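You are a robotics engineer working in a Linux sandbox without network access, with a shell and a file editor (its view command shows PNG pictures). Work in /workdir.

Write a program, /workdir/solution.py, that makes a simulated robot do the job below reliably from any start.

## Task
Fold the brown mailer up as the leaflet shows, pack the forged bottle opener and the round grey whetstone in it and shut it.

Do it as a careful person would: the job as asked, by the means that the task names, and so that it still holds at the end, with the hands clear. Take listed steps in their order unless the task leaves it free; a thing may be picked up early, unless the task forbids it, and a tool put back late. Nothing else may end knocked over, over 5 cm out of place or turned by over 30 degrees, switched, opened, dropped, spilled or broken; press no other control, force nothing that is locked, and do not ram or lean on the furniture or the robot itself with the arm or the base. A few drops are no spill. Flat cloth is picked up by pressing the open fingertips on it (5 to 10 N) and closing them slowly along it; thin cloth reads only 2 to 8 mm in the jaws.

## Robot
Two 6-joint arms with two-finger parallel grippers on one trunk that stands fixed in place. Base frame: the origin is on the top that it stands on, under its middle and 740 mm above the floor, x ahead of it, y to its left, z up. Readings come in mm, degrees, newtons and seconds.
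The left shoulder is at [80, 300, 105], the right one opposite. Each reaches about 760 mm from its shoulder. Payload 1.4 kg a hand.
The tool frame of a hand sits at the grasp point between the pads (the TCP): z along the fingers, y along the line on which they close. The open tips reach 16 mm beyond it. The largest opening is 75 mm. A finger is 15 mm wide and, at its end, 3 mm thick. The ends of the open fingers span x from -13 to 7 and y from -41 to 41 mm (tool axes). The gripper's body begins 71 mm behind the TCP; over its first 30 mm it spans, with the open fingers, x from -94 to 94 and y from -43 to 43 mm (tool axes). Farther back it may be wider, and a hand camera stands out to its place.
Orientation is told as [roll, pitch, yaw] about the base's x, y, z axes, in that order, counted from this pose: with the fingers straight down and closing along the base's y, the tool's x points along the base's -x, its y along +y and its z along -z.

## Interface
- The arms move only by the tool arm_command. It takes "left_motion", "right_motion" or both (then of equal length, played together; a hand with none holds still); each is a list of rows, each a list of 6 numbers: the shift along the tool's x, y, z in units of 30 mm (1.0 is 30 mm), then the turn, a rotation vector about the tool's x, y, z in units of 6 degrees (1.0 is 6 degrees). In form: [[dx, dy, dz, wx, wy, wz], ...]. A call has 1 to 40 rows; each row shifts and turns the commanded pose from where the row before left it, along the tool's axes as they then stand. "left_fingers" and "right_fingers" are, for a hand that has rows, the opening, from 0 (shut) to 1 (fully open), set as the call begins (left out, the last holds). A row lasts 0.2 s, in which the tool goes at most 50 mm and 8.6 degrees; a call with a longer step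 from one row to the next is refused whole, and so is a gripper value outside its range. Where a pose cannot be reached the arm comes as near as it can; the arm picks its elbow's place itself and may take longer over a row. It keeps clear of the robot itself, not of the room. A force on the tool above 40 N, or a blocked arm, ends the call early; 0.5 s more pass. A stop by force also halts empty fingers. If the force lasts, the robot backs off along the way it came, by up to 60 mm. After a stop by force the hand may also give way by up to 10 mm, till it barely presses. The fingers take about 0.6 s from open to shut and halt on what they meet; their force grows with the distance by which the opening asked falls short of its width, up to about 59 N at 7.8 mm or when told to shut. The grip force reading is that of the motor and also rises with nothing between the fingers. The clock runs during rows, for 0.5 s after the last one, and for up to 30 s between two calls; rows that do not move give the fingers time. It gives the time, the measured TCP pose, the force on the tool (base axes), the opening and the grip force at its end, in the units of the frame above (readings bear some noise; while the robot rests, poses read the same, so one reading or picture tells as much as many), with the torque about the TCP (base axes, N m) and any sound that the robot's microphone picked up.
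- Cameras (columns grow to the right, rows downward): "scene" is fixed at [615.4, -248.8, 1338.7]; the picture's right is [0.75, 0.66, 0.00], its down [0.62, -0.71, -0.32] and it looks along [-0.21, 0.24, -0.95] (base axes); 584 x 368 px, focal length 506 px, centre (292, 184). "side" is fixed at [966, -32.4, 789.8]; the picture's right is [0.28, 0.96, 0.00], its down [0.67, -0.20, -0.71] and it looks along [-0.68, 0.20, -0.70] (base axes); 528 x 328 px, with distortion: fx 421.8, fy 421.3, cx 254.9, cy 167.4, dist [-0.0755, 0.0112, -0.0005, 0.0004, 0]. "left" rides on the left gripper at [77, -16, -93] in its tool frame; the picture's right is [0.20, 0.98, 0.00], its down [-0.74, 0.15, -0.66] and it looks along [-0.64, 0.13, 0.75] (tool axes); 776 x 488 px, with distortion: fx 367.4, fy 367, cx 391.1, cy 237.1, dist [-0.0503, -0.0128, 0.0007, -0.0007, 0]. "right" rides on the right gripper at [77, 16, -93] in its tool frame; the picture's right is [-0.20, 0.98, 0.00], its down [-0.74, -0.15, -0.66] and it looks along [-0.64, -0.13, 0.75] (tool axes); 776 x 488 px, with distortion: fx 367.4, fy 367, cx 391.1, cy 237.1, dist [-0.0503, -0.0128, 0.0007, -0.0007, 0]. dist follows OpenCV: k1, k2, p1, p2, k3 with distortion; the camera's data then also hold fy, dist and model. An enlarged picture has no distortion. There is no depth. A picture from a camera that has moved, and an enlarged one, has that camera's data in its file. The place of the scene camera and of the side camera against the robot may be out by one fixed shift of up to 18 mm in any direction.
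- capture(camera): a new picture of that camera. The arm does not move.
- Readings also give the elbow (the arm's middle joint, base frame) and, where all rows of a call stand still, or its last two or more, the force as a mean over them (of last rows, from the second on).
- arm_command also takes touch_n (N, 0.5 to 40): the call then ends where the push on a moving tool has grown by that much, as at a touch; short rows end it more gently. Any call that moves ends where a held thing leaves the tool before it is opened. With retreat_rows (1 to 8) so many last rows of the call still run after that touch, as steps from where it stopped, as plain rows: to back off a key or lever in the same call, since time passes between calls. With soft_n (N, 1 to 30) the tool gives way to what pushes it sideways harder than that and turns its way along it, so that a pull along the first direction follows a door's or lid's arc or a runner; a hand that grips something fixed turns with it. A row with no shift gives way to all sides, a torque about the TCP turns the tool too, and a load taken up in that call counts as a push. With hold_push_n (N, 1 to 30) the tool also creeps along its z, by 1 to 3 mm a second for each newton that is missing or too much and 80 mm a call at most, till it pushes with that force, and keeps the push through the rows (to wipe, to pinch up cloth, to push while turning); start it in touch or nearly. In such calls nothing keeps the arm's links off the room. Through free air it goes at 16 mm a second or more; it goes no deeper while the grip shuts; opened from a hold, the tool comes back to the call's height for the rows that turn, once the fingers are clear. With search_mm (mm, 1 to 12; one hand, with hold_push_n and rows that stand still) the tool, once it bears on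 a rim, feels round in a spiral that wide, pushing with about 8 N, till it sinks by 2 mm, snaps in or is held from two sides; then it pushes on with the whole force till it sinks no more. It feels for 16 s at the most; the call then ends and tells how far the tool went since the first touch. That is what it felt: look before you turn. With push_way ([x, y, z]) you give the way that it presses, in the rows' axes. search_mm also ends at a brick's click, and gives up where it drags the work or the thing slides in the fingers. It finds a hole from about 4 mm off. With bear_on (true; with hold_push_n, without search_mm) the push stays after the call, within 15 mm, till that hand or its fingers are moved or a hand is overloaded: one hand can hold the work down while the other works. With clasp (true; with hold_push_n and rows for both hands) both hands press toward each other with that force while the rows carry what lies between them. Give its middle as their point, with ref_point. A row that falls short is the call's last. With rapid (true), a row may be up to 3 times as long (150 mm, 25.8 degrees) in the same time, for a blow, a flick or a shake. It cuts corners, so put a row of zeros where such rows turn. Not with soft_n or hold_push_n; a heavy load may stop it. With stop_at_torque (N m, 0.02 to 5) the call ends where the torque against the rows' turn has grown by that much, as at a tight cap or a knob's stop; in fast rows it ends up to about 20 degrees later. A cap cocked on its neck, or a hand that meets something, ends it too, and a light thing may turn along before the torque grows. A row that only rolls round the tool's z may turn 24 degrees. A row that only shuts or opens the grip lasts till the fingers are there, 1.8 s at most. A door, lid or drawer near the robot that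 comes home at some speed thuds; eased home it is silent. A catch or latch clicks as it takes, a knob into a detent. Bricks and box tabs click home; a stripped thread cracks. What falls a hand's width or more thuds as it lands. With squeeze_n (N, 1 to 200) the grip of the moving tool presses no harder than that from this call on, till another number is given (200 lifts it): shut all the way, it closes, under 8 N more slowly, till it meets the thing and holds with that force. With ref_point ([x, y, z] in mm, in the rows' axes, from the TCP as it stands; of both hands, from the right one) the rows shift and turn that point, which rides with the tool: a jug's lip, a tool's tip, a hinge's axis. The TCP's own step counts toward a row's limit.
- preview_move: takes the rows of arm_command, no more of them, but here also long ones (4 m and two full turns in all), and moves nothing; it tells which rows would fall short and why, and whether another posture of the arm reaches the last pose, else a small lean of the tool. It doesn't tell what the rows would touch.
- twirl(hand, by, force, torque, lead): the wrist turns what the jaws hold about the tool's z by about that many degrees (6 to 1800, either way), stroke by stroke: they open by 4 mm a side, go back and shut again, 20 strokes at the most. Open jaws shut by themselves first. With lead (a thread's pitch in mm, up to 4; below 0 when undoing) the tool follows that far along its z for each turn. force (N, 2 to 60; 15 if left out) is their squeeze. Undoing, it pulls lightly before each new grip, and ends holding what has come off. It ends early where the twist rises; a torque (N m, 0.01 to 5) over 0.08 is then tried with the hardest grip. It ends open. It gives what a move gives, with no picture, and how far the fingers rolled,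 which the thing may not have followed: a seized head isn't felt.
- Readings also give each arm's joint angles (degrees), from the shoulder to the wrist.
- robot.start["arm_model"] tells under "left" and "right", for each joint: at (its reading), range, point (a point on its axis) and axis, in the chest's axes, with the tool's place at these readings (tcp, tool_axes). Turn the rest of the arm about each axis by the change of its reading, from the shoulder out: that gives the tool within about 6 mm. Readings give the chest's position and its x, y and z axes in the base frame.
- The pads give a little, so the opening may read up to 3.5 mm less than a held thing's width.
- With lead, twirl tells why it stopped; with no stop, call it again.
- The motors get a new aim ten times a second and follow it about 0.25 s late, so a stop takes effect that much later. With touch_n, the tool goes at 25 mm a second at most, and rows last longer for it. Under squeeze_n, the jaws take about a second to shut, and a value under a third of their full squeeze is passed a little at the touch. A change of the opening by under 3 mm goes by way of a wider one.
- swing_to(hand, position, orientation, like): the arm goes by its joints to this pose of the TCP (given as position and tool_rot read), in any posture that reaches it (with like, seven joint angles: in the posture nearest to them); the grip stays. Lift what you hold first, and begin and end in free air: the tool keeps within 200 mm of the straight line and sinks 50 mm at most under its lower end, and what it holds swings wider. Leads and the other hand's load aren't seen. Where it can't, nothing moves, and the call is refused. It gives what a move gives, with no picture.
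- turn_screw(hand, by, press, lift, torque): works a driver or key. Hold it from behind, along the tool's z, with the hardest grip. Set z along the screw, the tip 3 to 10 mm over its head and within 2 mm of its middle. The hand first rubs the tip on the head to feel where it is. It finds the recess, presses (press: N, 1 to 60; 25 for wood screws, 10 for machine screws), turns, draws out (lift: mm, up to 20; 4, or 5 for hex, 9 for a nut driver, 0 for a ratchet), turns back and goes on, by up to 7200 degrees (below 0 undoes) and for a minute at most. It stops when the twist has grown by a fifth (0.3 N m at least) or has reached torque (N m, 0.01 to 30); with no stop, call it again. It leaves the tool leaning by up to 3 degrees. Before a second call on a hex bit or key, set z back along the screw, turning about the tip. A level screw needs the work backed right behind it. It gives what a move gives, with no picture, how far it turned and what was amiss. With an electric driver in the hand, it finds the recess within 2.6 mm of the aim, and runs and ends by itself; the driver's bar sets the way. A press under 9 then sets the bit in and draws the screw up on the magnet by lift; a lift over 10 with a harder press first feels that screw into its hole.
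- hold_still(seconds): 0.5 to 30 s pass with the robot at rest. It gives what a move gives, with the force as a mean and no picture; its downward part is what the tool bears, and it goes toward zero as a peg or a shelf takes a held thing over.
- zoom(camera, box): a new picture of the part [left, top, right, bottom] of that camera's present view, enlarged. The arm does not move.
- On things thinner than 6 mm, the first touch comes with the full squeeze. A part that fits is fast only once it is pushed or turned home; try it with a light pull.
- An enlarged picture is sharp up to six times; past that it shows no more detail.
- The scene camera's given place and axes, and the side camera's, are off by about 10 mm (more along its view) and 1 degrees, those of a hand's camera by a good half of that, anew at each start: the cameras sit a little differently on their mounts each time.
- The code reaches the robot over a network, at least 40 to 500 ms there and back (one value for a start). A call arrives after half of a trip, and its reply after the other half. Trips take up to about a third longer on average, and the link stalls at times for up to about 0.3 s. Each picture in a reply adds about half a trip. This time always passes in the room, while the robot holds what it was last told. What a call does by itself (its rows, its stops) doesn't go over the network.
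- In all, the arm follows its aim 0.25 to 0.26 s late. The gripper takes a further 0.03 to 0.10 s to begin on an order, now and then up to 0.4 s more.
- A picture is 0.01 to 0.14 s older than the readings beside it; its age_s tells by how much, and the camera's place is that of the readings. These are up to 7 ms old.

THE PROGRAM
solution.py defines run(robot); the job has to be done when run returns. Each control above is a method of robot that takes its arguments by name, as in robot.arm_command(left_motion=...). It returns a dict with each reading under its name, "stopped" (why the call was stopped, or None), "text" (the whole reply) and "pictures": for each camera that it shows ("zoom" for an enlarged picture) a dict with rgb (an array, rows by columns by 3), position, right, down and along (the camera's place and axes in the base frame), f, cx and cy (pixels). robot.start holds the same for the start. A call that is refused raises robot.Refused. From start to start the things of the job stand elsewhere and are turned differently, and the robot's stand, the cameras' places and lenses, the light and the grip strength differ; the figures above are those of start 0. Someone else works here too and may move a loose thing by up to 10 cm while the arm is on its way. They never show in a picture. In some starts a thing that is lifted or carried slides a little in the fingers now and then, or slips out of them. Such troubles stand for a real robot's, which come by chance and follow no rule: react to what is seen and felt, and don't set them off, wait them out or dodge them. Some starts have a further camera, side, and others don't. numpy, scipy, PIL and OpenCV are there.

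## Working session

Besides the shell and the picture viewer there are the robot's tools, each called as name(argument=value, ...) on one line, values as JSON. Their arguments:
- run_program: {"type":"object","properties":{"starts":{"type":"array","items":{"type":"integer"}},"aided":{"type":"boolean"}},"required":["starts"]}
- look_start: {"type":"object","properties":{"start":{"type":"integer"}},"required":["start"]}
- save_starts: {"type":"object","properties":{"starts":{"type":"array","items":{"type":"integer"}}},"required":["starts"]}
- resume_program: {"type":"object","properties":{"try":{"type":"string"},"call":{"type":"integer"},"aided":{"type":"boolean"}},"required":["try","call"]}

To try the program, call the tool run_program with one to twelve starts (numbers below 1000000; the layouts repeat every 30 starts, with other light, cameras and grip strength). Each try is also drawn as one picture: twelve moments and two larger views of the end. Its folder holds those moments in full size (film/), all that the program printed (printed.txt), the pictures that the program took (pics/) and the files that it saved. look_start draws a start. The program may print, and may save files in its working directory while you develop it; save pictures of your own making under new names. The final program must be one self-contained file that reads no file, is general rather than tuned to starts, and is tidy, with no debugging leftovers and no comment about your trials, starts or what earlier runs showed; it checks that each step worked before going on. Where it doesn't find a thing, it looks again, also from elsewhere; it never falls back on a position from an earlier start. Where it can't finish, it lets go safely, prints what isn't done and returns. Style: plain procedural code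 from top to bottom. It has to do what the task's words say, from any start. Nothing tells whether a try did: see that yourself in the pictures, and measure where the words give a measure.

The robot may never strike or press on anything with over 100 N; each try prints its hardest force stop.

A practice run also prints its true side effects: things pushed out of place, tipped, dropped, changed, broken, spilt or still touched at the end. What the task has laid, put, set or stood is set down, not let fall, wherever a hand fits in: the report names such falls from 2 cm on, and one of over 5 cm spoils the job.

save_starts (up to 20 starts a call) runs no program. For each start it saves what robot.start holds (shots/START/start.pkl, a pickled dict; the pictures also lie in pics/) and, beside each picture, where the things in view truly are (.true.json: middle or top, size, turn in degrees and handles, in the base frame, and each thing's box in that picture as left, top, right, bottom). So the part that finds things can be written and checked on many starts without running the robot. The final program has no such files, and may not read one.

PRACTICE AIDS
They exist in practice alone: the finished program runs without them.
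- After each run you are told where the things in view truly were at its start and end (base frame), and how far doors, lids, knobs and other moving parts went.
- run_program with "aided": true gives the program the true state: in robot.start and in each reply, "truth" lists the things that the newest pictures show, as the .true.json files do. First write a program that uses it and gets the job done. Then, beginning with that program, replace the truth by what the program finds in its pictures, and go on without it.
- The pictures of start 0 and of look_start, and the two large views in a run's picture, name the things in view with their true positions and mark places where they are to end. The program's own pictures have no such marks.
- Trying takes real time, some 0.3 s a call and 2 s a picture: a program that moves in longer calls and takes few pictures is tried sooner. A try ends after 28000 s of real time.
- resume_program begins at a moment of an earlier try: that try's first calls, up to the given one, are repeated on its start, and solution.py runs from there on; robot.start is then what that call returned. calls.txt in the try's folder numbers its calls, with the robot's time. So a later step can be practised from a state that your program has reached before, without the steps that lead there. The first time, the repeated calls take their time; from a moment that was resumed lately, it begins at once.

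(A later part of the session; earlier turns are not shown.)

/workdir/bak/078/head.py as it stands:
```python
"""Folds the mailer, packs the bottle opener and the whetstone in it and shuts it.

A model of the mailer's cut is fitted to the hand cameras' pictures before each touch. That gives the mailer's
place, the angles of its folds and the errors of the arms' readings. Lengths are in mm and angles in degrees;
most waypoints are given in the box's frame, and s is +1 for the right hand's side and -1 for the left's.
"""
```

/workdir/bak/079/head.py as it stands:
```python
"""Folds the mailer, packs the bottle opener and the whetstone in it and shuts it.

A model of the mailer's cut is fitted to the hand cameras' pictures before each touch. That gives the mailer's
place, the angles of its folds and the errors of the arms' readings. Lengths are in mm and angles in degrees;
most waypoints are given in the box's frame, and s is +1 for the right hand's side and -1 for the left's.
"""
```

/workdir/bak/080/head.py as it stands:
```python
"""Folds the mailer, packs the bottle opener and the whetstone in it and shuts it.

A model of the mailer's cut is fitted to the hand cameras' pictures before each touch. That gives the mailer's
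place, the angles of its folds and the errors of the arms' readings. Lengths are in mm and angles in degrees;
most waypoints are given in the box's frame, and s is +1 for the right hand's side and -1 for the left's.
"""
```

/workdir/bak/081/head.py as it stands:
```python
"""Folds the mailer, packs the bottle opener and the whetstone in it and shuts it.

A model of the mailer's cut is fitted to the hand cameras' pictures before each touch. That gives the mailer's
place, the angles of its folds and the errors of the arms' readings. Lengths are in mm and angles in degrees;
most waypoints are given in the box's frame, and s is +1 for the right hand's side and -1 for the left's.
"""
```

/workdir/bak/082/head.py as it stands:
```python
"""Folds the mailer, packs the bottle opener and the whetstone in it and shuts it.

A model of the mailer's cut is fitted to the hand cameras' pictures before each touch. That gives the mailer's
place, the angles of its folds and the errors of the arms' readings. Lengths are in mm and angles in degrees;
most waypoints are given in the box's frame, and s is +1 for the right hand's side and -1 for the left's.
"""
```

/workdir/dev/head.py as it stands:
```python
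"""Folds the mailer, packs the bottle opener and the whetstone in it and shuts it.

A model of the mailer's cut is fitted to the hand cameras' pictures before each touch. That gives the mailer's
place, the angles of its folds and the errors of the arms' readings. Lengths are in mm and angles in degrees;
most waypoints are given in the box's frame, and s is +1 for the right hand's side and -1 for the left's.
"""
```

View /tmp/ends_c.png

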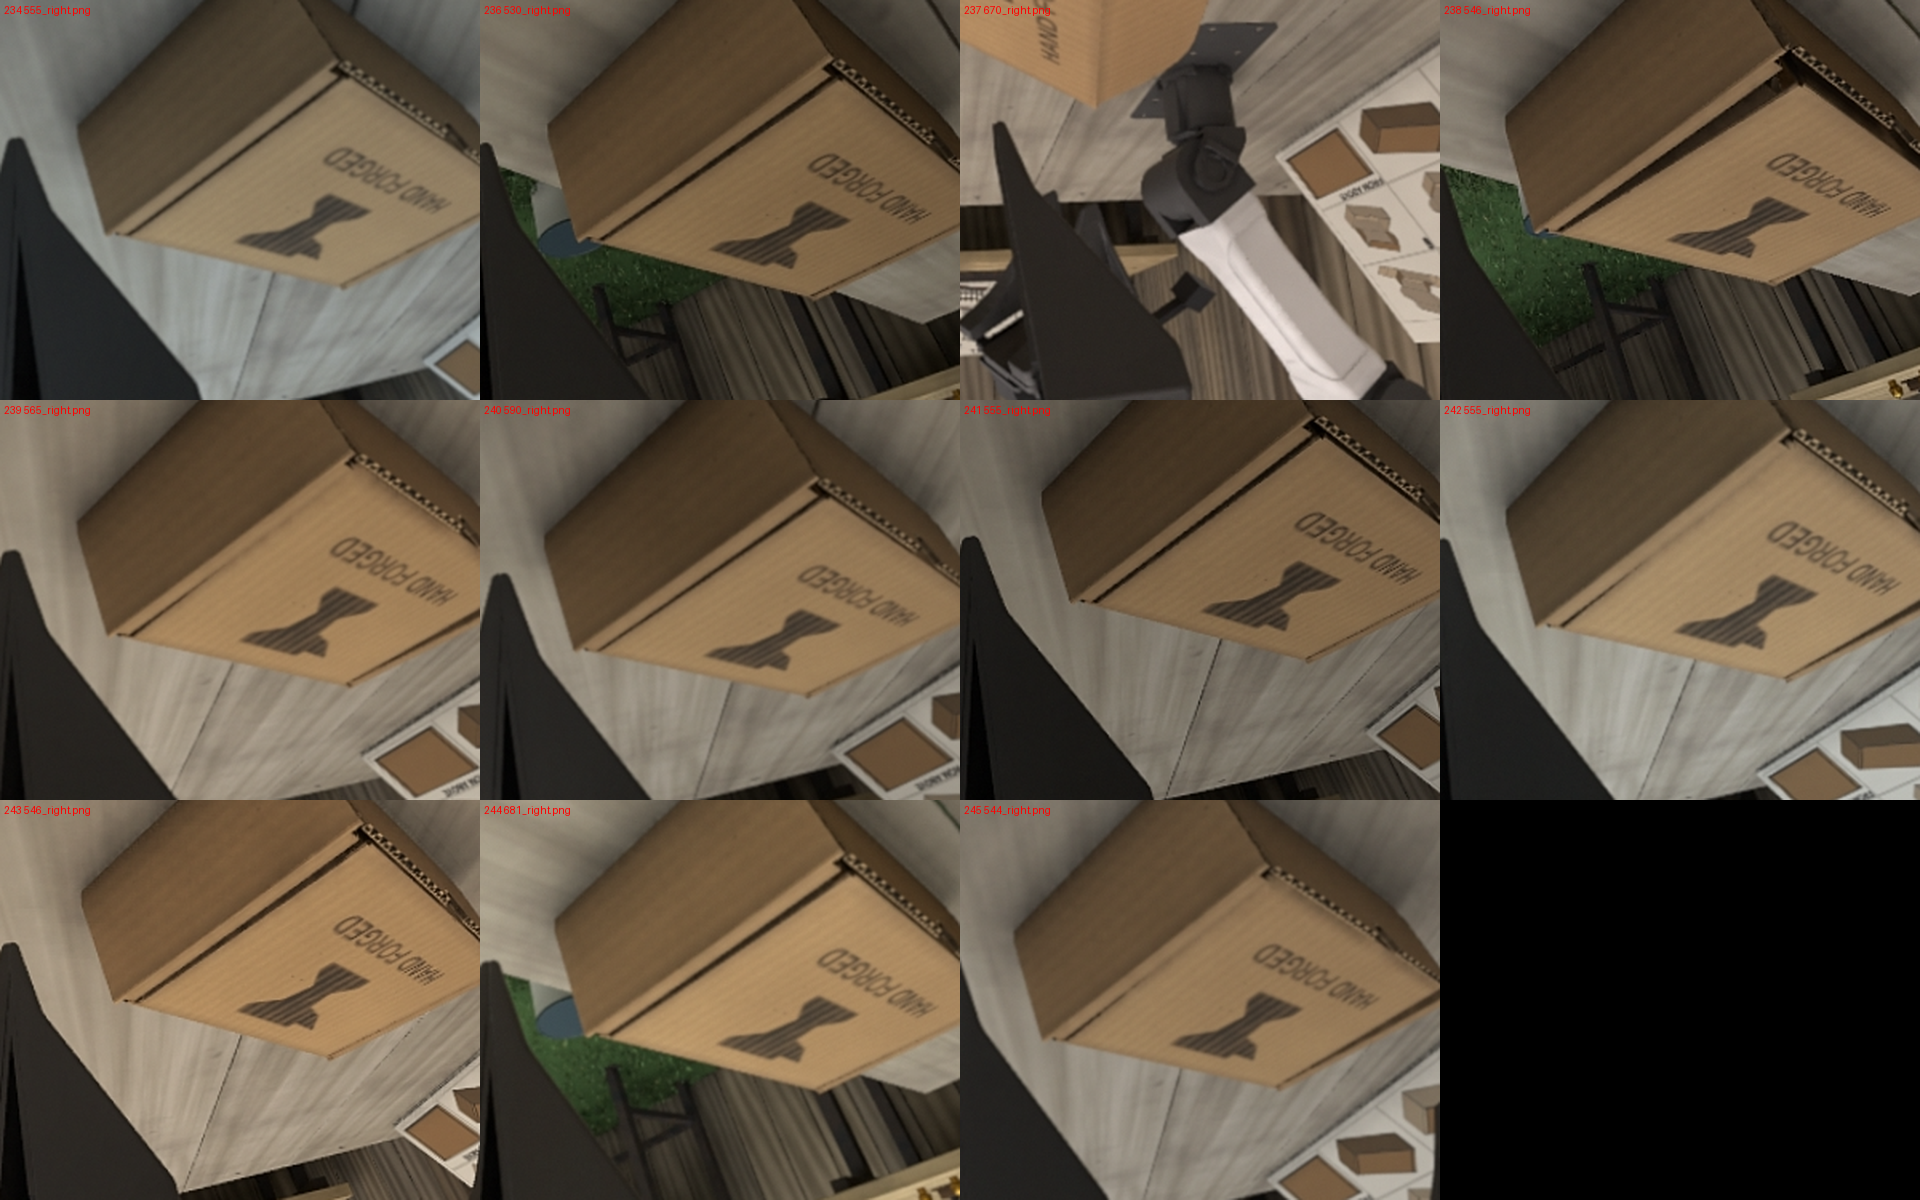

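```bash
cd /workdir && ls dev && grep -n "does not look shut" -r dev/*.py && grep -n "^def " solution.py | tail -32 && tail -45 runs/082_start238/calls.txt | cut -c1-220
```

```text
an.py
arm.py
build.py
carry.py
clear.py
dbg.py
dry.py
e1.py
e10.py
e11.py
e12.py
e13.py
e14.py
e15.py
e16.py
e17.py
e18.py
e19.py
e2.py
e20.py
e21.py
e22.py
e23.py
e24.py
e25.py
e26.py
e27.py
e28.py
e29.py
e3.py
e30.py
e31.py
e32.py
e33.py
e34.py
e35.py
e36.py
e37.py
e38.py
e39.py
e4.py
e5.py
e6.py
e7.py
e8.py
e9.py
find.py
fit.py
fit_old.py
fold.py
ft.py
head.py
job.py
kin.py
last.sh
lib0.py
lid.sh
ll.sh
logs.sh
lp.sh
main.py
model.py
model_old.py
opt.py
ov.sh
pack.py
rep.py
rl.py
rng.sh
see.py
selfc.py
selffit.py
sheet.py
side.sh
sides.sh
sim.py
tidy.py
util.py
vt.py
where.py
wrap.py
dev/pack.py:177:            raise Stuck("the lid does not look shut")
1628:def aside(s):
1633:def close_look(name, hand):
1660:def pick_up(name, grasp, above):
1685:def approach(name, hand, tray):
1702:def take(name, hands, tray):
1724:def set_down(name, hand, stance, up):
1734:def ground_map(pictures):
1757:def card_room(places):
1767:def in_the_way(name):
1774:def parking(name, hand, grid, room):
1794:def park(name):
1819:def survey():
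1853:def clear_away(name):
1864:def tray_room(hand, stance, opening):
1878:def stances_in_tray(name, grasp):
1898:def carry_in(name, grasp, start):
1927:def pack(name):
1941:def beside(s):
1946:def steady(s):
1951:def crease_tuck(s):
1992:def crease_wings():
2020:def fold_wing(s):
2048:def astride(s, lid, tuck, force=0.0, up=0.0):
2057:def on_lid(s, angle, lean, opening, force=2.2, up=0.0, pinch=0.0):
2063:def tuck_in(s):
2094:def shut_lid(s):
2123:def centre_tray():
2129:def let_go():
2152:def spring_back():
2161:def find_again(unsure):
2178:def attempt(step, arguments, unsure):
2222:def run(robot):
455 936.6 s capture
456 940.4 s arm_command
457 941.6 s arm_command
458 943.0 s arm_command
459 944.4 s arm_command
460 945.8 s arm_command
461 947.2 s arm_command
462 948.6 s arm_command
463 952.0 s arm_command
464 953.4 s arm_command
465 954.8 s arm_command
466 956.0 s arm_command
467 957.5 s arm_command
468 958.6 s arm_command
469 959.8 s arm_command
470 961.2 s arm_command
471 962.8 s arm_command
472 963.8 s arm_command
473 964.8 s arm_command
474 965.9 s arm_command
475 966.9 s arm_command
476 968.6 s arm_command
477 969.8 s arm_command
478 971.2 s arm_command
479 972.3 s arm_command
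480 973.3 s arm_command
481 974.3 s arm_command
482 975.5 s arm_command
483 976.7 s arm_command
484 977.9 s arm_command
485 979.1 s arm_command
486 980.3 s arm_command
487 981.5 s arm_command
488 982.7 s arm_command
489 986.3 s arm_command
490 987.5 s arm_command
491 988.7 s arm_command
492 989.9 s arm_command
493 1000.7 s hold_still
494 1005.1 s arm_command
495 1006.6 s arm_command
496 1017.4 s hold_still
497 1017.8 s capture
498 1019.9 s capture
499 1023.6 s arm_command
```

```bash
cd /workdir && tail -330 solution.py
```

```text
    low = np.r_[gate(hand, start[2] + 5)[:4], min(grasp[3], 30), 0]
    move(hand, across(hand, start, low) + [on_table(gate(hand))], step=25)
    doubt(3, 1.5)
    look(hand, {"back": 3, "front": 3})
    for end in stances_in_tray(name, grasp)[:12]:
        height = 96 + 1.5 * max(abs(lean - grasp[3]) for lean in (end[4], gate(hand)[4])) * EXTENT[name] / 67
        over = np.r_[end[:2] - 14 * box_frame()[1][:2, 1] * (name == STONE), height, end[3:]]
        side = np.r_[from_box(130 * s, -18), height, over[3] + wrapped(gate(hand)[3] - over[3]) / 4, over[4:]]
        way = [on_table(stance) for stance in (gate(hand, height), side, over)]
        if way_is_clear(hand, way + [on_table(end)]):
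            break
    else:
        raise Stuck("the %s cannot be brought into the tray" % name)
    move(hand, way, step=18)
    end[:2] += np.clip(over[:2] - from_box(*hand_pose(hand)[0][:2]), -10, 10) * 0.7
    move(hand, [on_table(end, 45)], step=15)
    set_down(name, hand, end, 45)
    move(hand, way[::-1], step=25)
    travel({hand: [aside(s)]})
    before = state["belief"][:2].copy()
    doubt(3, 1.5)
    see(hand, {"back": 3, "lid": 3})
    if np.linalg.norm(state["belief"][:2] - before) > 20:
        raise Stuck("the tray was pushed aside")


def pack(name):
    travel({HAND[s]: [aside(s)] for s in HAND})
    for _ in range(6):
        if name not in state["things"]:
            search(name)
        place = state["things"][name][:2]
        if np.all(np.abs(to_box([*place, 0])[:2]) < [80, 45]):
            return
        taken = take(name, ["left" if place[1] > 0 else "right"], True)
        if taken:
            carry_in(name, *taken)
    raise Stuck("the %s could not be picked up" % name)


def beside(s):
    """Where the hand on side s sees the whole open mailer."""
    return pose([185 * s, -15, 150], posed(s, 38, -8, 55))


def steady(s):
    """The hand on side s presses two fingertips on its side wall."""
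    hold(s, [94 * s, -24, 65], posed(s, 54, 0, 0), 14, up=45, opening=32)


def crease_tuck(s):
    """Pinches the tuck and bends it forward, then sweeps it on toward the lid with a fingertip."""
    hand = HAND[s]

    def held(folds, away=0.0):
        place, panel = on_panel("tuck", folds, 45 * s, 233, -CARD / 2)
        axes = pointing(panel @ [-s, -1, 0], panel @ [s, -1, 0])
        return pose(place - away * axes[:, 2], axes)

    def behind(angle, off, back, lid, push):
        place, panel = on_panel("tuck", {"lid": lid, "tuck": angle}, 35 * s, 255, off)
        return pose(place, posed(s, 37, back, 17), push=push * panel[:, 2])

    steady(-s)
    move(hand, [pose([170 * s, -10, 170], posed(s, 45, -15, 20)), pose([125 * s, 5, 215], posed(s, 48, -15, 10))], 34,
         step=25, turn=8)
    doubt(2, 1)
    see(hand, {"back": 3, "lid": 3, "tuck": 3})
    move(hand, [held({}, 62), held({})], step=12)
    grip(hand, 0, 25)
    state["folds"]["back"] = 91
    move(hand, [held({"lid": 6, "tuck": a}) for a in np.linspace(fold("tuck"), 80, 6)], turn=5, rest=12)
    move(hand, [held({"lid": 3, "tuck": a}) for a in (60, 42)])
    grip(hand, 24)
    move(hand, [held({"lid": 3, "tuck": 42}, 65)], step=15)
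    state["folds"].update(tuck=42, lid=0, back=88)
    move(hand, [behind(40, 45, 0, 3, 0)], 0)
    look(hand, {"back": 3, "lid": 4, "tuck": 8})
    state["folds"]["back"] = 91
    for row in ((40, 14, 0, 3, 0), (40, 3, 0, 3, 0.5), (55, 3, -2, 12, 1.5), (70, 3, -5, 17, 2.5), (85, 3, -11, 16, 3),
                (100, 3, -18, 12, 3.5), (114, 3, -22, 6, 3.5), (125.5, 3, -24.6, 0.8, 3.5)):
        move(hand, [behind(*row)], step=8)
    call("hold_still", seconds=5)
    place, axes = hand_pose(hand)
    move(hand, [pose(place - 60 * axes[:, 2], axes), pose([125 * s, -10, 205], posed(s, 45, -10, 20))], step=12)
    state["folds"].update(tuck=68, back=90)
    withdraw(-s, [-20 * s, 0, 25], beside(-s), end=False)
    doubt(3, 1.5)
    confirm(HAND[-s], "tuck", 60, {"back": 3, "lid": 4})


def crease_wings():
    """Each hand pinches a wing of the lid. In turn, one holds the lid while the other bends its wing past square."""
    def held(s, angle, away=0.0, up=3.0):
        name = "wing" + TAG[s]
        place, panel = on_panel(name, {name: angle}, 120 * s, 173, -CARD / 2)
        axes = pointing(panel @ [-0.65 * s, -1, 0], panel @ X * s)
        return pose(place - away * axes[:, 2] + up * UP, axes)

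    both({HAND[s]: [pose([190 * s, -5, 150], posed(s, 32, -8, 50))] for s in HAND}, step=25, turn=8,
         fingers=dict.fromkeys(SIDE, 40))
    doubt(3, 1.5)
    for s in HAND:
        see(HAND[s], {"back": 3, "lid": 4, "wing" + TAG[s]: 4})
    rest = {s: fold("wing" + TAG[s]) for s in HAND}
    both({HAND[s]: [held(s, rest[s], 55), held(s, rest[s], up=0)] for s in HAND}, step=14)
    both(dict.fromkeys(SIDE, []), fingers=dict.fromkeys(SIDE, 0), rest=2, squeeze_n=30)
    both({HAND[s]: [held(s, rest[s])] for s in HAND})
    for s in HAND:
        move(HAND[s], [held(s, a) for a in np.linspace(rest[s], 104, 8)], turn=6, rest=15)
        move(HAND[s], [held(s, a) for a in (90, 70, 50, 40)])
    both({HAND[s]: [held(s, 50)] for s in HAND}, fingers=dict.fromkeys(SIDE, 26), rest=2, squeeze_n=200)
    both({HAND[s]: [held(s, 50, 50), pose([180 * s, -15, 150], posed(s, 38, -8, 55))] for s in HAND}, step=18)
    state["folds"].update({"wing+": 46, "wing-": 46})
    doubt(3, 1.5)
    for s in HAND:
        confirm(HAND[s], "wing" + TAG[s], 28, {"back": 3, "lid": 4})


def fold_wing(s):
    """Sweeps a creased wing nearly flat onto the lid, so that it stays square to it."""
    hand, name = HAND[s], "wing" + TAG[s]
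    stance = [(55, 2, 48, 125, 6), (52, -16, 38, 125, 5), (45, -38, 18, 125, -1), (42, -48, 10, 125, -4),
              (42, -55, 5, 125, -6)]

    def behind(angle, off=3.0, push=0.0, shift=(0, 0, 0)):
        *lean, at, lid = [np.interp(angle, (40, 80, 120, 145, 165), values) for values in zip(*stance)]
        place, panel = on_panel(name, {name: angle, "lid": lid}, s * at, 170, off)
        return pose(place + np.array(shift) * [s, 1, 1], posed(s, *lean), push=push * panel[:, 2])

    grasp_wall(-s, 88)
    move(HAND[-s], [on_wall(-s, press=12)])
    move(hand, [beside(s)], 0, step=25, turn=8)
    see(hand, {"back": 2, "lid": 4, name: 4})
    first = min(fold(name) - 10, 55)
    move(hand, [behind(first, 12, 0, (30, 0, 8)), behind(first, 12)], step=15)
    for a in (first, 65, 80, 100, 120, 135, 150, 162):
        move(hand, [behind(a, 3, 1 + a / 160)], step=10)
    call("hold_still", seconds=8)
    move(hand, [behind(a, 4) for a in (150, 125, 100)] + [behind(80, 10), behind(75, 14, 0, (30, -5, 0))], step=14)
    move(hand, [beside(s)], step=25, turn=8)
    state["folds"][name] = 90
    confirm(hand, name, 75, {"lid": 6})
    let_go_wall(-s)
    move(HAND[-s], [beside(-s)], step=25, turn=8)


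def astride(s, lid, tuck, force=0.0, up=0.0):
    """The hand on side s with one fingertip on the lid and one on the tuck, close to their crease."""
    folds = {"lid": lid, "tuck": tuck}
    rear, front = on_panel("lid", folds, 0, 201.3)[0], on_panel("tuck", folds, 0, 227.3)[0]
    lean = np.clip(np.degrees(np.arctan2(*(rear - front)[:0:-1])), -8, 20)
    axes, opening = spin(X, lean) @ posed(s, 28, 0, 0), np.linalg.norm(rear - front)
    return pose(front + up * UP, axes, TIP - Y * np.sign(axes[1, 1]) * opening / 2, -force * UP)


def on_lid(s, angle, lean, opening, force=2.2, up=0.0, pinch=0.0):
    """The hand on side s with its rear fingertip on the lid."""
    axes, place = spin(X, lean) @ posed(s, 30, 0, 0), on_panel("lid", {"lid": angle}, 0, 181.3)[0]
    return pose(place + up * UP, axes, TIP + Y * np.sign(axes[1, 1]) * opening / 2, pinch * Y - force * UP)


def tuck_in(s):
    """Presses the lid down and pinches the tuck in behind the front wall, while the other hand backs the tray."""
    hand, helper = HAND[s], HAND[-s]

    def backing(force=0.0, off=0.0):
        return pose([5 * s, 59 + off, 42], posed(-s, 50, 8, 12), push=-force * Y)

    lid, tuck = fold("lid"), fold("tuck")
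    gap = np.interp(tuck, (50, 62, 78), (24, 28, 31.5))
    move(hand, [astride(s, lid, tuck, 0, up) for up in (25, 6)], step=12)
    state["folds"]["back"] = 90
    for angle in np.linspace(lid, 50, 6):
        move(hand, [astride(s, angle, tuck + 8, 2.5)], step=6)
    way = [pose([-190 * s, 70, 110], posed(-s, 45, 0, 25)), pose([-90 * s, 85, 60], backing()[1]), backing(0, 14)]
    move(helper, way, 0, step=25, turn=8)
    move(helper, [backing()], step=5)
    move(hand, [on_lid(s, 50, -6, 72, up=8)], 72, rest=1)
    move(hand, [on_lid(s, 50, -6, 72)], step=5)
    for t in (0.3, 0.5, 0.7, 0.85, 1):
        opening = 72 + t * (gap - 72)
        ways = {hand: [on_lid(s, 50, 26 * t - 6, opening, pinch=1.5 * t)], helper: [backing(1.5 * t)]}
        both(ways, fingers={hand: opening}, rest=1, squeeze_n=15)
    for angle, lean, force in ((58, 20, 2.8), (65, 20, 3.4), (71, 18, 4), (76, 13, 4)):
        move(hand, [on_lid(s, angle, lean, gap, force, pinch=1.5)], step=5)
    for angle, lean, opening, pinch in ((77, 10, 37, 1), (78, 7, 44, 0.5), (79, 6, 52, 0), (80, 6, 61, 0),
                                        (80, 8, 70, 0)):
        ways = {hand: [on_lid(s, angle, lean, opening, 4, pinch=pinch)], helper: [backing(pinch)]}
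        both(ways, fingers={hand: opening}, rest=1)
    move(helper, way[::-1] + [beside(-s)], step=25, turn=8)


def shut_lid(s):
    """Brings the tuck in behind the front wall, pushes the lid home and sees from both sides that it stays shut."""
    hand = HAND[s]
    both({hand: [pose([90 * s, 10, 205], posed(s, 36, -5, 0))], HAND[-s]: [beside(-s)]}, step=25, turn=8,
         fingers={hand: 22})
    doubt(3, 1.5)
    see(HAND[-s], {"back": 3, "lid": 4, "tuck": 6})
    if fold("lid") < 68:
        see(hand, {"back": 3, "lid": 4, "tuck": 6})
        tuck_in(s)
    else:
        move(hand, [on_lid(s, fold("lid"), 12, 70, 0, up) for up in (40, 6)], 70, step=12)
    for angle, force in ((85, 4), (90, 4), (90, 8)):
        move(hand, [on_lid(s, angle, 12, 70, force)], step=5)
    if (hand_pose(hand)[0] - hand_goal(hand))[2] < -10:
        raise Stuck("the lid is not under the finger")
    state["folds"].update(lid=90, tuck=90)
    call("hold_still", seconds=10)
    withdraw(s, [10 * s, 0, 60], beside(s))
    both({HAND[-s]: [porch(-s)], hand: []}, step=25, turn=8, fingers=dict.fromkeys(SIDE, 0))
    call("hold_still", seconds=10)
    doubt(4, 2)
    state["folds"].update(lid=55, tuck=45)
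    for watcher in SIDE:
        see(watcher, {"lid": UNSURE, "tuck": UNSURE, "back": 3})
        if fold("lid") + fold("back") < 173:
            raise Stuck("the lid does not look shut")


def centre_tray():
    grasp_wall(-1, 88)
    let_go_wall(-1)
    move("left", [porch(-1)], step=25, turn=8)


def let_go():
    """Sets down what is carried, opens the fingers, draws the hands back along them and raises the arms."""
    if state["carrying"]:
        (name, hand), state["carrying"] = state["carrying"], None
        place, axes = hand_pose(hand)
        state["things"][name][:2] = from_box(*place[:2])
        if width(hand) > JAWS[name][1]:
            with suppress(Stuck):
                move(hand, [pose([*place[:2], 0], axes)], step=5, touch_n=10)
    for s, hand in HAND.items():
        place, axes = hand_pose(hand)
        with suppress(Stuck):
            move(hand, [pose(place, axes)])
        with suppress(Stuck):
            grip(hand, width(hand) + 14)
            if place[2] < 230:
                move(hand, [pose(place - 60 * axes[:, 2] + up * UP, axes) for up in (0, 25)], step=15)
        with suppress(Stuck):
            if fold("back") > 30 and np.linalg.norm(place[:2]) < 230:
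                move(hand, [aside(s)], step=25, turn=8)
    swing({hand: [ALOFT] for hand in SIDE}, dict.fromkeys(SIDE, 40))


def spring_back():
    """Walls that are not locked open again once they are let go."""
    limits = {} if state["locked"] else {"front": 74, "back": 72}
    for s in HAND.keys() - state["locked"]:
        limits.update({name + TAG[s]: most
                       for name, most in (("outer", 52), ("top", 48), ("front ear", 82), ("back ear", 82))})
    state["folds"].update({name: most for name, most in limits.items() if fold(name) > most})


def find_again(unsure):
    """Finds the mailer anew from above, and with the hands' cameras how these panels stand."""
    for camera in state["shift"]:
        found, score = find_mailer(picture(camera), state["belief"][:2], 180,
                                   state["belief"][2] + np.arange(-42, 43, 3))
        if score > 0.25:
            state["belief"][:3] = found
            break
    doubt(10, 4)
    if state["folds"]:
        view = beside if len(state["locked"]) == 2 and fold("lid") < 30 else porch
        travel({HAND[s]: [aside(s), view(s)] for s in HAND})
        loose = {"front": 9, "back": 9, **dict.fromkeys(unsure, UNSURE)}
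        if not any([look(hand, loose, WIDE) for hand in SIDE]):
            raise Stuck("the mailer does not look as it should")


def attempt(step, arguments, unsure):
    """Does a step. Where it goes wrong, frees the hands, takes a new look and tries again;
    but where the room blocks an arm, it only lets go."""
    for again in range(4):
        try:
            if again:
                find_again(unsure)
            step(*arguments)
            return True
        except Stuck as trouble:
            print("Trouble: %s." % trouble)
            if "blocked" in str(trouble) and not state["carrying"]:
                with suppress(Stuck):
                    play(dict.fromkeys(SIDE, []), dict.fromkeys(SIDE, 40), 2)
                break
            with suppress(Stuck):
                let_go()
            spring_back()
    return False


# What is done, by which function with which arguments, and the panels that it folds.
STEPS = [
    ("find the things", survey, [], []),
    ("set the bottle opener aside", clear_away, [OPENER], []),
    ("set the whetstone aside", clear_away, [STONE], []),
    ("slide the mailer into place", place_mailer, [], []),
    ("lift the front wall", prise, [], ["front"]),
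    ("raise the front and back walls", raise_walls, [], ["back", "front"]),
    ("turn the right ears in", fold_ears, [1], ["front ear+", "back ear+"]),
    ("turn the left ears in", fold_ears, [-1], ["front ear-", "back ear-"]),
    ("lock the right side wall", close_side, [1], ["outer+", "top+", "inner+"]),
    ("lock the left side wall", close_side, [-1], ["outer-", "top-", "inner-"]),
    ("set the tray straight", centre_tray, [], []),
    ("pack the bottle opener", pack, [OPENER], []),
    ("pack the whetstone", pack, [STONE], []),
    ("crease the lid's wings", crease_wings, [], ["wing+", "wing-"]),
    ("fold the right wing in", fold_wing, [1], ["wing+"]),
    ("fold the left wing in", fold_wing, [-1], ["wing-"]),
    ("fold the tuck", crease_tuck, [1], ["tuck"]),
    ("shut the lid", shut_lid, [1], ["lid", "tuck"]),
]


def run(robot):
    begin(robot)
    for i, (_, *step) in enumerate(STEPS):
        if not attempt(*step):
            print("Not done: %s." % "; ".join(text for text, *_ in STEPS[i:]))
            return
    with suppress(Stuck):
        travel({HAND[s]: [aside(s)] for s in HAND})
    print("The mailer is folded, packed and shut.")
```

```bash
cd /workdir && sed -n 140,185p dev/pack.py && cat dev/tidy.py | head -60 && python3 - <<'E'
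from PIL import Image, ImageDraw
W=Image.new('RGB',(2*776,2*488))
for i,f in enumerate(['238/pics/545_left','238/pics/546_right','238/pics/500_left','238/pics/501_right']):
    im=Image.open(f'runs/082_start{f}.png').convert('RGB')
    ImageDraw.Draw(im).text((4,4),f,fill=(255,0,0))
    W.paste(im,((i%2)*776,(i//2)*488))
W.save('/tmp/e238.png')
E
ls runs/082_start237/pics | grep png | tail -30 | tr '\n' ' '; cat runs/082_start237/printed.txt
```

```text
    for t in (0.3, 0.5, 0.7, 0.85, 1):
        opening = 72 + t * (gap - 72)
        ways = {hand: [on_lid(s, 50, 26 * t - 6, opening, pinch=1.5 * t)], helper: [backing(1.5 * t)]}
        both(ways, fingers={hand: opening}, rest=1, squeeze_n=15); say("pinch", hand)
    for angle, lean, force in ((58, 20, 2.8), (65, 20, 3.4), (71, 18, 4), (76, 13, 4)):
        move(hand, [on_lid(s, angle, lean, gap, force, pinch=1.5)], step=5); say("lid %d" % angle, hand)
    for angle, lean, opening, pinch in ((77, 10, 37, 1), (78, 7, 44, 0.5), (79, 6, 52, 0), (80, 6, 61, 0), (80, 8, 70, 0)):
        ways = {hand: [on_lid(s, angle, lean, opening, 4, pinch=pinch)], helper: [backing(pinch)]}
        both(ways, fingers={hand: opening}, rest=1); say("opened", hand)
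    move(helper, way[::-1] + [beside(-s)], step=25, turn=8)


def shut_lid(s):
    """Brings the tuck in behind the front wall, pushes the lid home and sees from both sides that it stays shut."""
    hand = HAND[s]
    both({hand: [pose([90 * s, 10, 205], posed(s, 36, -5, 0))], HAND[-s]: [beside(-s)]}, step=25, turn=8, fingers={hand: 22})
    doubt(3, 1.5)
    see(HAND[-s], {"back": 3, "lid": 4, "tuck": 6})
    if fold("lid") < 68:
        see(hand, {"back": 3, "lid": 4, "tuck": 6})
        tuck_in(s)
    else:
        move(hand, [on_lid(s, fold("lid"), 12, 70, 0, up) for up in (40, 6)], 70, step=12)
    for angle, force in ((85, 4), (90, 4), (90, 8)):
        move(hand, [on_lid(s, angle, 12, 70, force)], step=5); say("lid %d %d" % (angle, force), hand)
    if (hand_pose(hand)[0] - hand_goal(hand))[2] < -10:
        raise Stuck("the lid is not under the finger")
    state["folds"].update(lid=90, tuck=90)
    call("hold_still", seconds=10); shot("shut", (500, -200, 300), (0, 0, 100))
    withdraw(s, [10 * s, 0, 60], beside(s))
    both({HAND[-s]: [porch(-s)], hand: []}, step=25, turn=8, fingers=dict.fromkeys(SIDE, 0))
    call("hold_still", seconds=10)
    doubt(4, 2)
    state["folds"].update(lid=55, tuck=45)
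    for watcher in SIDE:
        see(watcher, {"lid": UNSURE, "tuck": UNSURE, "back": 3}); say("free", hand)
        if fold("lid") + fold("back") < 173:
            raise Stuck("the lid does not look shut")
"""tidy.py [OUT]: assembles the final program, without the development statements"""
import ast,sys,re,collections
s=''.join(open(f'/workdir/dev/{p}.py').read() for p in ('head','model','fit','arm','see','find','job','fold','carry','pack','main'))
def dev(n):
    if not(isinstance(n,ast.Expr) and isinstance(n.value,ast.Call) and isinstance(n.value.func,ast.Name)): return False
    f=n.value.func.id
    return f in('say','shot','mark','fine') or f=='print' and isinstance(n.value.args[0],ast.Constant) and n.value.args[0].value.startswith('  ')
L=s.split('\n')
for n in sorted((n for n in ast.walk(ast.parse(s)) if dev(n)),key=lambda n:(-n.lineno,-n.col_offset)):
    assert n.lineno==n.end_lineno
    l=L[n.lineno-1]; a,b=l[:n.col_offset],l[n.end_col_offset:]
    if a.endswith('; '): l=a[:-2]+b
    elif b.startswith('; '): l=a+b[2:]
    else: assert not(a+b).strip(); l=None
    L[n.lineno-1]=l
s='\n'.join(l for l in L if l is not None)
s=re.sub(r', "marks": \(now, good\)','',s); s=re.sub(r' "sd": np.sqrt\(np.diag\(np.linalg.inv\(info\)\)\),','',s)
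exec(open('/workdir/dev/wrap.py').read())
t=ast.dump(ast.parse(s)); s=wrap(s); assert ast.dump(ast.parse(s))==t
open(sys.argv[1] if sys.argv[1:] else '/workdir/solution.py','w').write(s)
T=ast.parse(s); used=collections.Counter(n.id for n in ast.walk(T) if isinstance(n,ast.Name) and isinstance(n.ctx,ast.Load))
top=[n.name for n in T.body if isinstance(n,(ast.FunctionDef,ast.ClassDef))]+[m.id for n in T.body if isinstance(n,ast.Assign) for t in n.targets for m in ast.walk(t) if isinstance(m,ast.Name)]
print('unused top:',[n for n in top if not used[n] and n!='run'],'twice:',[n for n,c in collections.Counter(top).items() if c>1])
import builtins,symtable
known=set(top)|set(dir(builtins))|{(a.asname or a.name) for n in T.body if isinstance(n,(ast.Import,ast.ImportFrom)) for a in n.names}|{m.id for n in T.body if isinstance(n,ast.For) for m in ast.walk(n) if isinstance(m,ast.Name) and isinstance(m.ctx,ast.Store)}
def walk(t):
    for y in t.get_symbols():
        if y.is_global() and y.get_name() not in known: print('undefined',t.get_name(),y.get_name())
    for c in t.get_children(): walk(c)
walk(symtable.symtable(s,'x','exec'))
for f in ast.walk(T):
    if isinstance(f,ast.FunctionDef):
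        ld={n.id for n in ast.walk(f) if isinstance(n,ast.Name) and isinstance(n.ctx,ast.Load)}
        st={n.id for n in ast.walk(f) if isinstance(n,ast.Name) and isinstance(n.ctx,ast.Store)}|{a.arg for a in f.args.args}
        if st-ld-{'_'}: print('unused in',f.name,st-ld-{'_'})
print(len(s.split('\n')),'lines; longest',max(map(len,s.split('\n'))),'; semicolons',[i+1 for i,l in enumerate(s.split('\n')) if re.search(r'\); \w',l) and '"""' not in l and '#' not in l])
462_left.png 468_right.png 482_right.png 488_right.png 494_left.png 508_left.png 514_left.png 517_right.png 525_right.png 538_left.png 540_left.png 541_right.png 577_left.png 588_scene.png 590_left.png 591_right.png 593_left.png 594_right.png 629_left.png 639_scene.png 641_left.png 642_right.png 644_left.png 653_left.png 664_scene.png 666_left.png 667_right.png 669_left.png 670_right.png 705_left.png Trouble: the bottle opener slipped out of the fingers.
Trouble: the lid does not look shut.
Trouble: the lid does not look shut.
Trouble: the lid does not look shut.
Trouble: the lid does not look shut.
Not done: shut the lid.
```

View /tmp/e238.png

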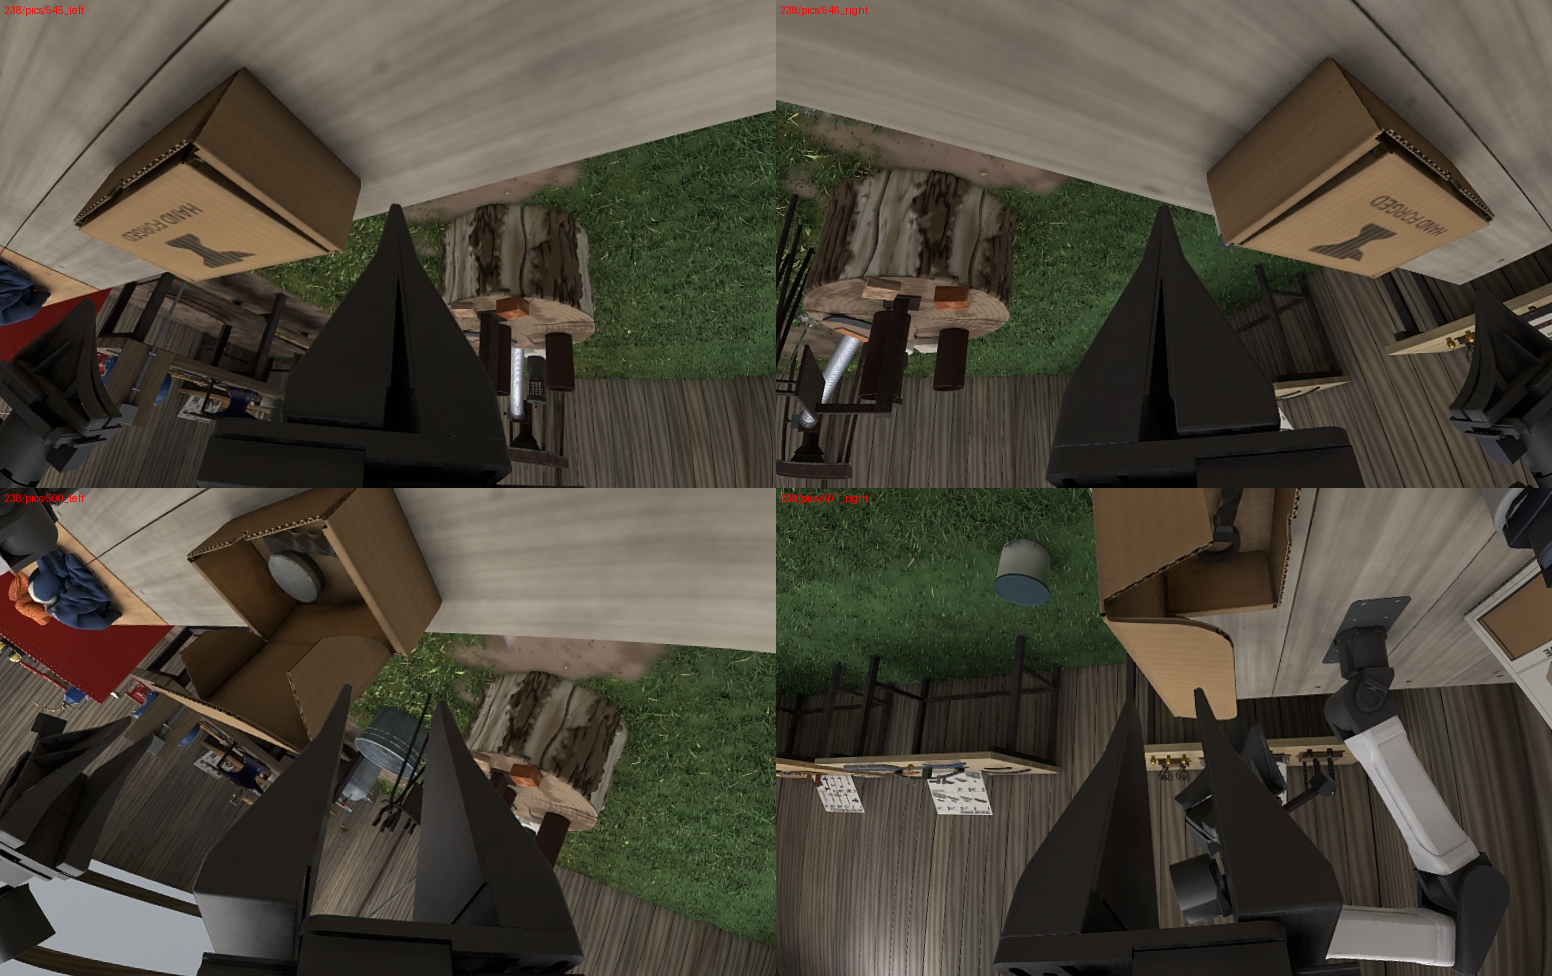

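```bash
cd /workdir && python3 - <<'E'
from PIL import Image, ImageDraw
F=['540_left','541_right','577_left','590_left','593_left','594_right','629_left','644_left','653_left']
W=Image.new('RGB',(3*620,3*390))
for i,f in enumerate(F):
    im=Image.open(f'runs/082_start237/pics/{f}.png').convert('RGB').resize((620,390))
    ImageDraw.Draw(im).text((4,4),f,fill=(255,0,0))
    W.paste(im,((i%3)*620,(i//3)*390))
W.save('/tmp/e237.png')
E
grep -h "free" runs/08[01]_start*/printed.txt | cut -c1-260 | head -30; sed -n '/^def withdraw/,/^def /p;/^def see(/,/^def /p;/^def porch/,/^def /p' solution.py
```

```text
def see(hand, loose=None):
    """Looks; where the mailer isn't as expected, looks again with more doubt."""
    fit = look(hand, loose)
    if fit is None:
        doubt(15, 5)
        fit = look(hand, {name: 2 * spread for name, spread in (loose or {}).items()}, WIDE)
    if fit is None:
        raise Stuck("the mailer does not look as it should")


def confirm(hand, name, least, loose):
def porch(s, camera=45):
    """Where the hand on side s waits and looks, clear of the flaps."""
    return pose([190 * s, -5, 95], posed(s, 18, -8, camera))


def withdraw(s, shift, *way, end=True):
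def withdraw(s, shift, *way, end=True):
    """Takes a hand off the card by a shift, then along that way to its porch."""
    hand = HAND[s]
    place, axes = hand_pose(hand)
    ease = [pose(place, axes, push=-3 * UP), pose(place + 3 * UP, axes)] if state["extra"][hand].any() else []
    move(hand, ease + [pose(place + shift, axes), *way] + [porch(s)] * end, step=25, turn=8)
    if end:
        settle(hand)


def hold(s, place, axes, force=16, way=(), up=70, loose=None, opening=0, slant=(0, 0, 0)):
```

View /tmp/e237.png

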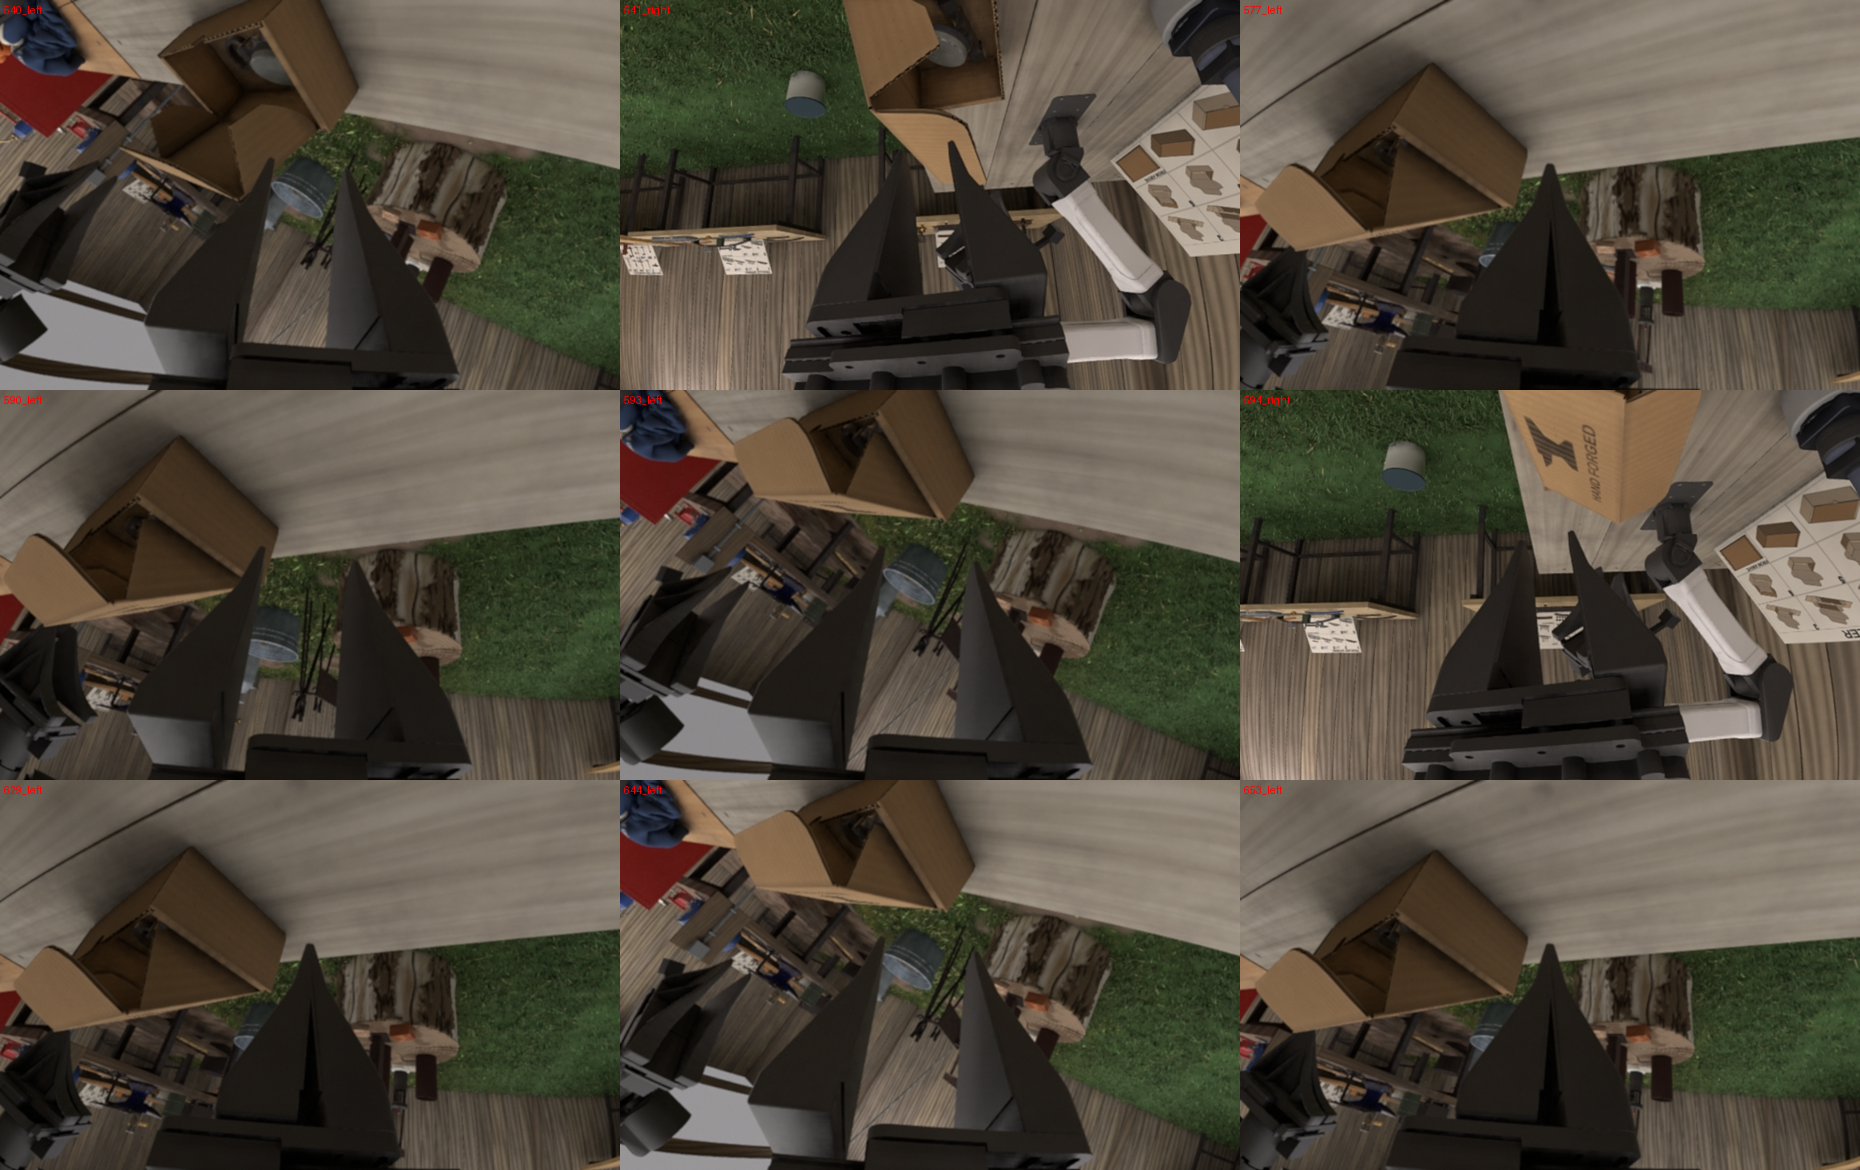

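```bash
cd /workdir && ls -ld --time-style=full-iso runs/07[6-9]_* runs/08* | awk '{print $7,$9}' | cut -c1-8,19- | tr '\n' ' '; echo; grep -h " free" runs/07[5-9]_start*/printed.txt | cut -c1-240 | head -30; grep -n "def mark" -A22 dev/*.py | head -60; grep -n "^state" -A8 dev/head.py; nproc
```

```text
08:26:11 runs/076_start144 08:28:49 runs/077_start144 09:00:57 runs/078_start170 09:03:45 runs/078_start171 09:02:22 runs/078_start172 08:54:03 runs/078_start173 09:01:38 runs/078_start174 09:01:43 runs/078_start177 09:01:41 runs/078_start180 09:07:13 runs/078_start182 09:26:13 runs/078_start184 09:03:16 runs/078_start192 08:42:31 runs/078_start194 09:03:09 runs/078_start196 09:36:00 runs/079_start194 09:52:59 runs/080_start200 10:06:22 runs/080_start203 10:08:48 runs/080_start210 10:08:09 runs/080_start212 10:07:07 runs/080_start213 10:05:59 runs/080_start214 10:07:46 runs/080_start217 10:05:19 runs/080_start218 10:09:52 runs/080_start220 10:08:02 runs/080_start224 10:06:13 runs/080_start229 11:07:54 runs/081_start130 10:53:27 runs/081_start133 11:05:06 runs/081_start180 11:07:55 runs/081_start182 11:08:14 runs/081_start200 11:10:50 runs/081_start217 11:06:35 runs/081_start220 11:07:58 runs/081_start230 11:09:38 runs/081_start231 11:03:47 runs/081_start232 11:10:27 runs/081_start233 11:06:05 runs/081_start97 12:10:01 runs/082_start234 11:49:48 runs/082_start235 12:09:31 runs/082_start236 12:17:47 runs/082_start237 12:11:54 runs/082_start238 12:11:41 runs/082_start239 12:12:41 runs/082_start240 12:13:10 runs/082_start241 12:12:33 runs/082_start242 12:10:29 runs/082_start243 12:19:21 runs/082_start244 12:11:07 runs/082_start245 
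dev/dbg.py:34:def mark(name): _D['log'][-1][3] = snap(); print('MARK', name, _D['n']); dump()
dev/dbg.py-35-def restore(robot, blob):
dev/dbg.py-36-    _D['n'], s, _D['truth'] = pickle.loads(zlib.decompress(base64.b64decode(blob))); state.update({'clicks': 0, 'locked': set(), 'misses': dict.fromkeys(SIDE, 0), **s}); state['robot'] = robot
dev/dbg.py-37-_look = look
dev/dbg.py-38-def look(hand, *a, **k):
dev/dbg.py-39-    fit = _look(hand, *a, **k)
dev/dbg.py-40-    _D['log'][-1][3] = snap()
dev/dbg.py-41-    if fit is None: print('   look', hand, _D['n'], 'FAILED'); return None
dev/dbg.py-42-    im = fit['camera']['rgb'][:, :, ::-1].copy()
dev/dbg.py-43-    for u, g in zip(*fit['marks']): cv2.circle(im, (int(round(u[0] * 16)), int(round(u[1] * 16))), 18, (0, 255, 0) if g else (0, 0, 255), -1, cv2.LINE_AA, 4)
dev/dbg.py-44-    cv2.putText(im, '%d %s' % (_D['n'], hand), (5, 24), 0, 0.8, (0, 255, 255), 2); cv2.imwrite('fit_%03d.jpg' % _D['n'], im)
dev/dbg.py-45-    loose = (a[0] if a else k.get('loose')) or {}
dev/dbg.py-46-    print('   look', hand, _D['n'], 'good', fit['good'], '%.2f' % fit['share'], 'chg', fit['change'][:6], 'box', state['belief'][:3], 'dq', offsets(hand), ' '.join('%s=%.0f(%.0f)' % (n, fit['folds'][n], s) for n, s in zip(loose, fit['sd'][6:])))
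dev/dbg.py-47-    return fit
dev/dbg.py-48-def shot(*a, **k): pass
dev/dbg.py-49-def force(h):
dev/dbg.py-50-    q = joints_now(h); dq = state['goal'][h] + state['extra'][h] - q
dev/dbg.py-51-    return box_frame()[1].T @ np.linalg.lstsq(np.degrees(jacobian(h, q, TIP)[:3]).T[:5] / STIFFNESS[:5, None], np.radians(dq)[:5], rcond=None)[0]
dev/dbg.py-52-def fine(t):
dev/dbg.py-53-    F = true_folds()
dev/dbg.py-54-    if 'top' + t in F: print('       ', ' '.join('%s=%.1f' % (k, F[k + t]) for k in ('outer', 'top', 'inner')), 'grip', state['reply'][HAND[1 if t == '+' else -1] + '_grip_force'], state['reply'][HAND[1 if t == '+' else -1] + '_width'])
dev/dbg.py-55-def things_true():
dev/dbg.py-56-    return ' '.join('%s %s z%d t%d'%(k[-6:],np.r_[t['centre'][:2],t['yaw']].astype(int),t['centre'][2],t.get('tilt',0)) for k,t in _D['truth'].items() if k[-6:] in('opener','tstone'))
2
```

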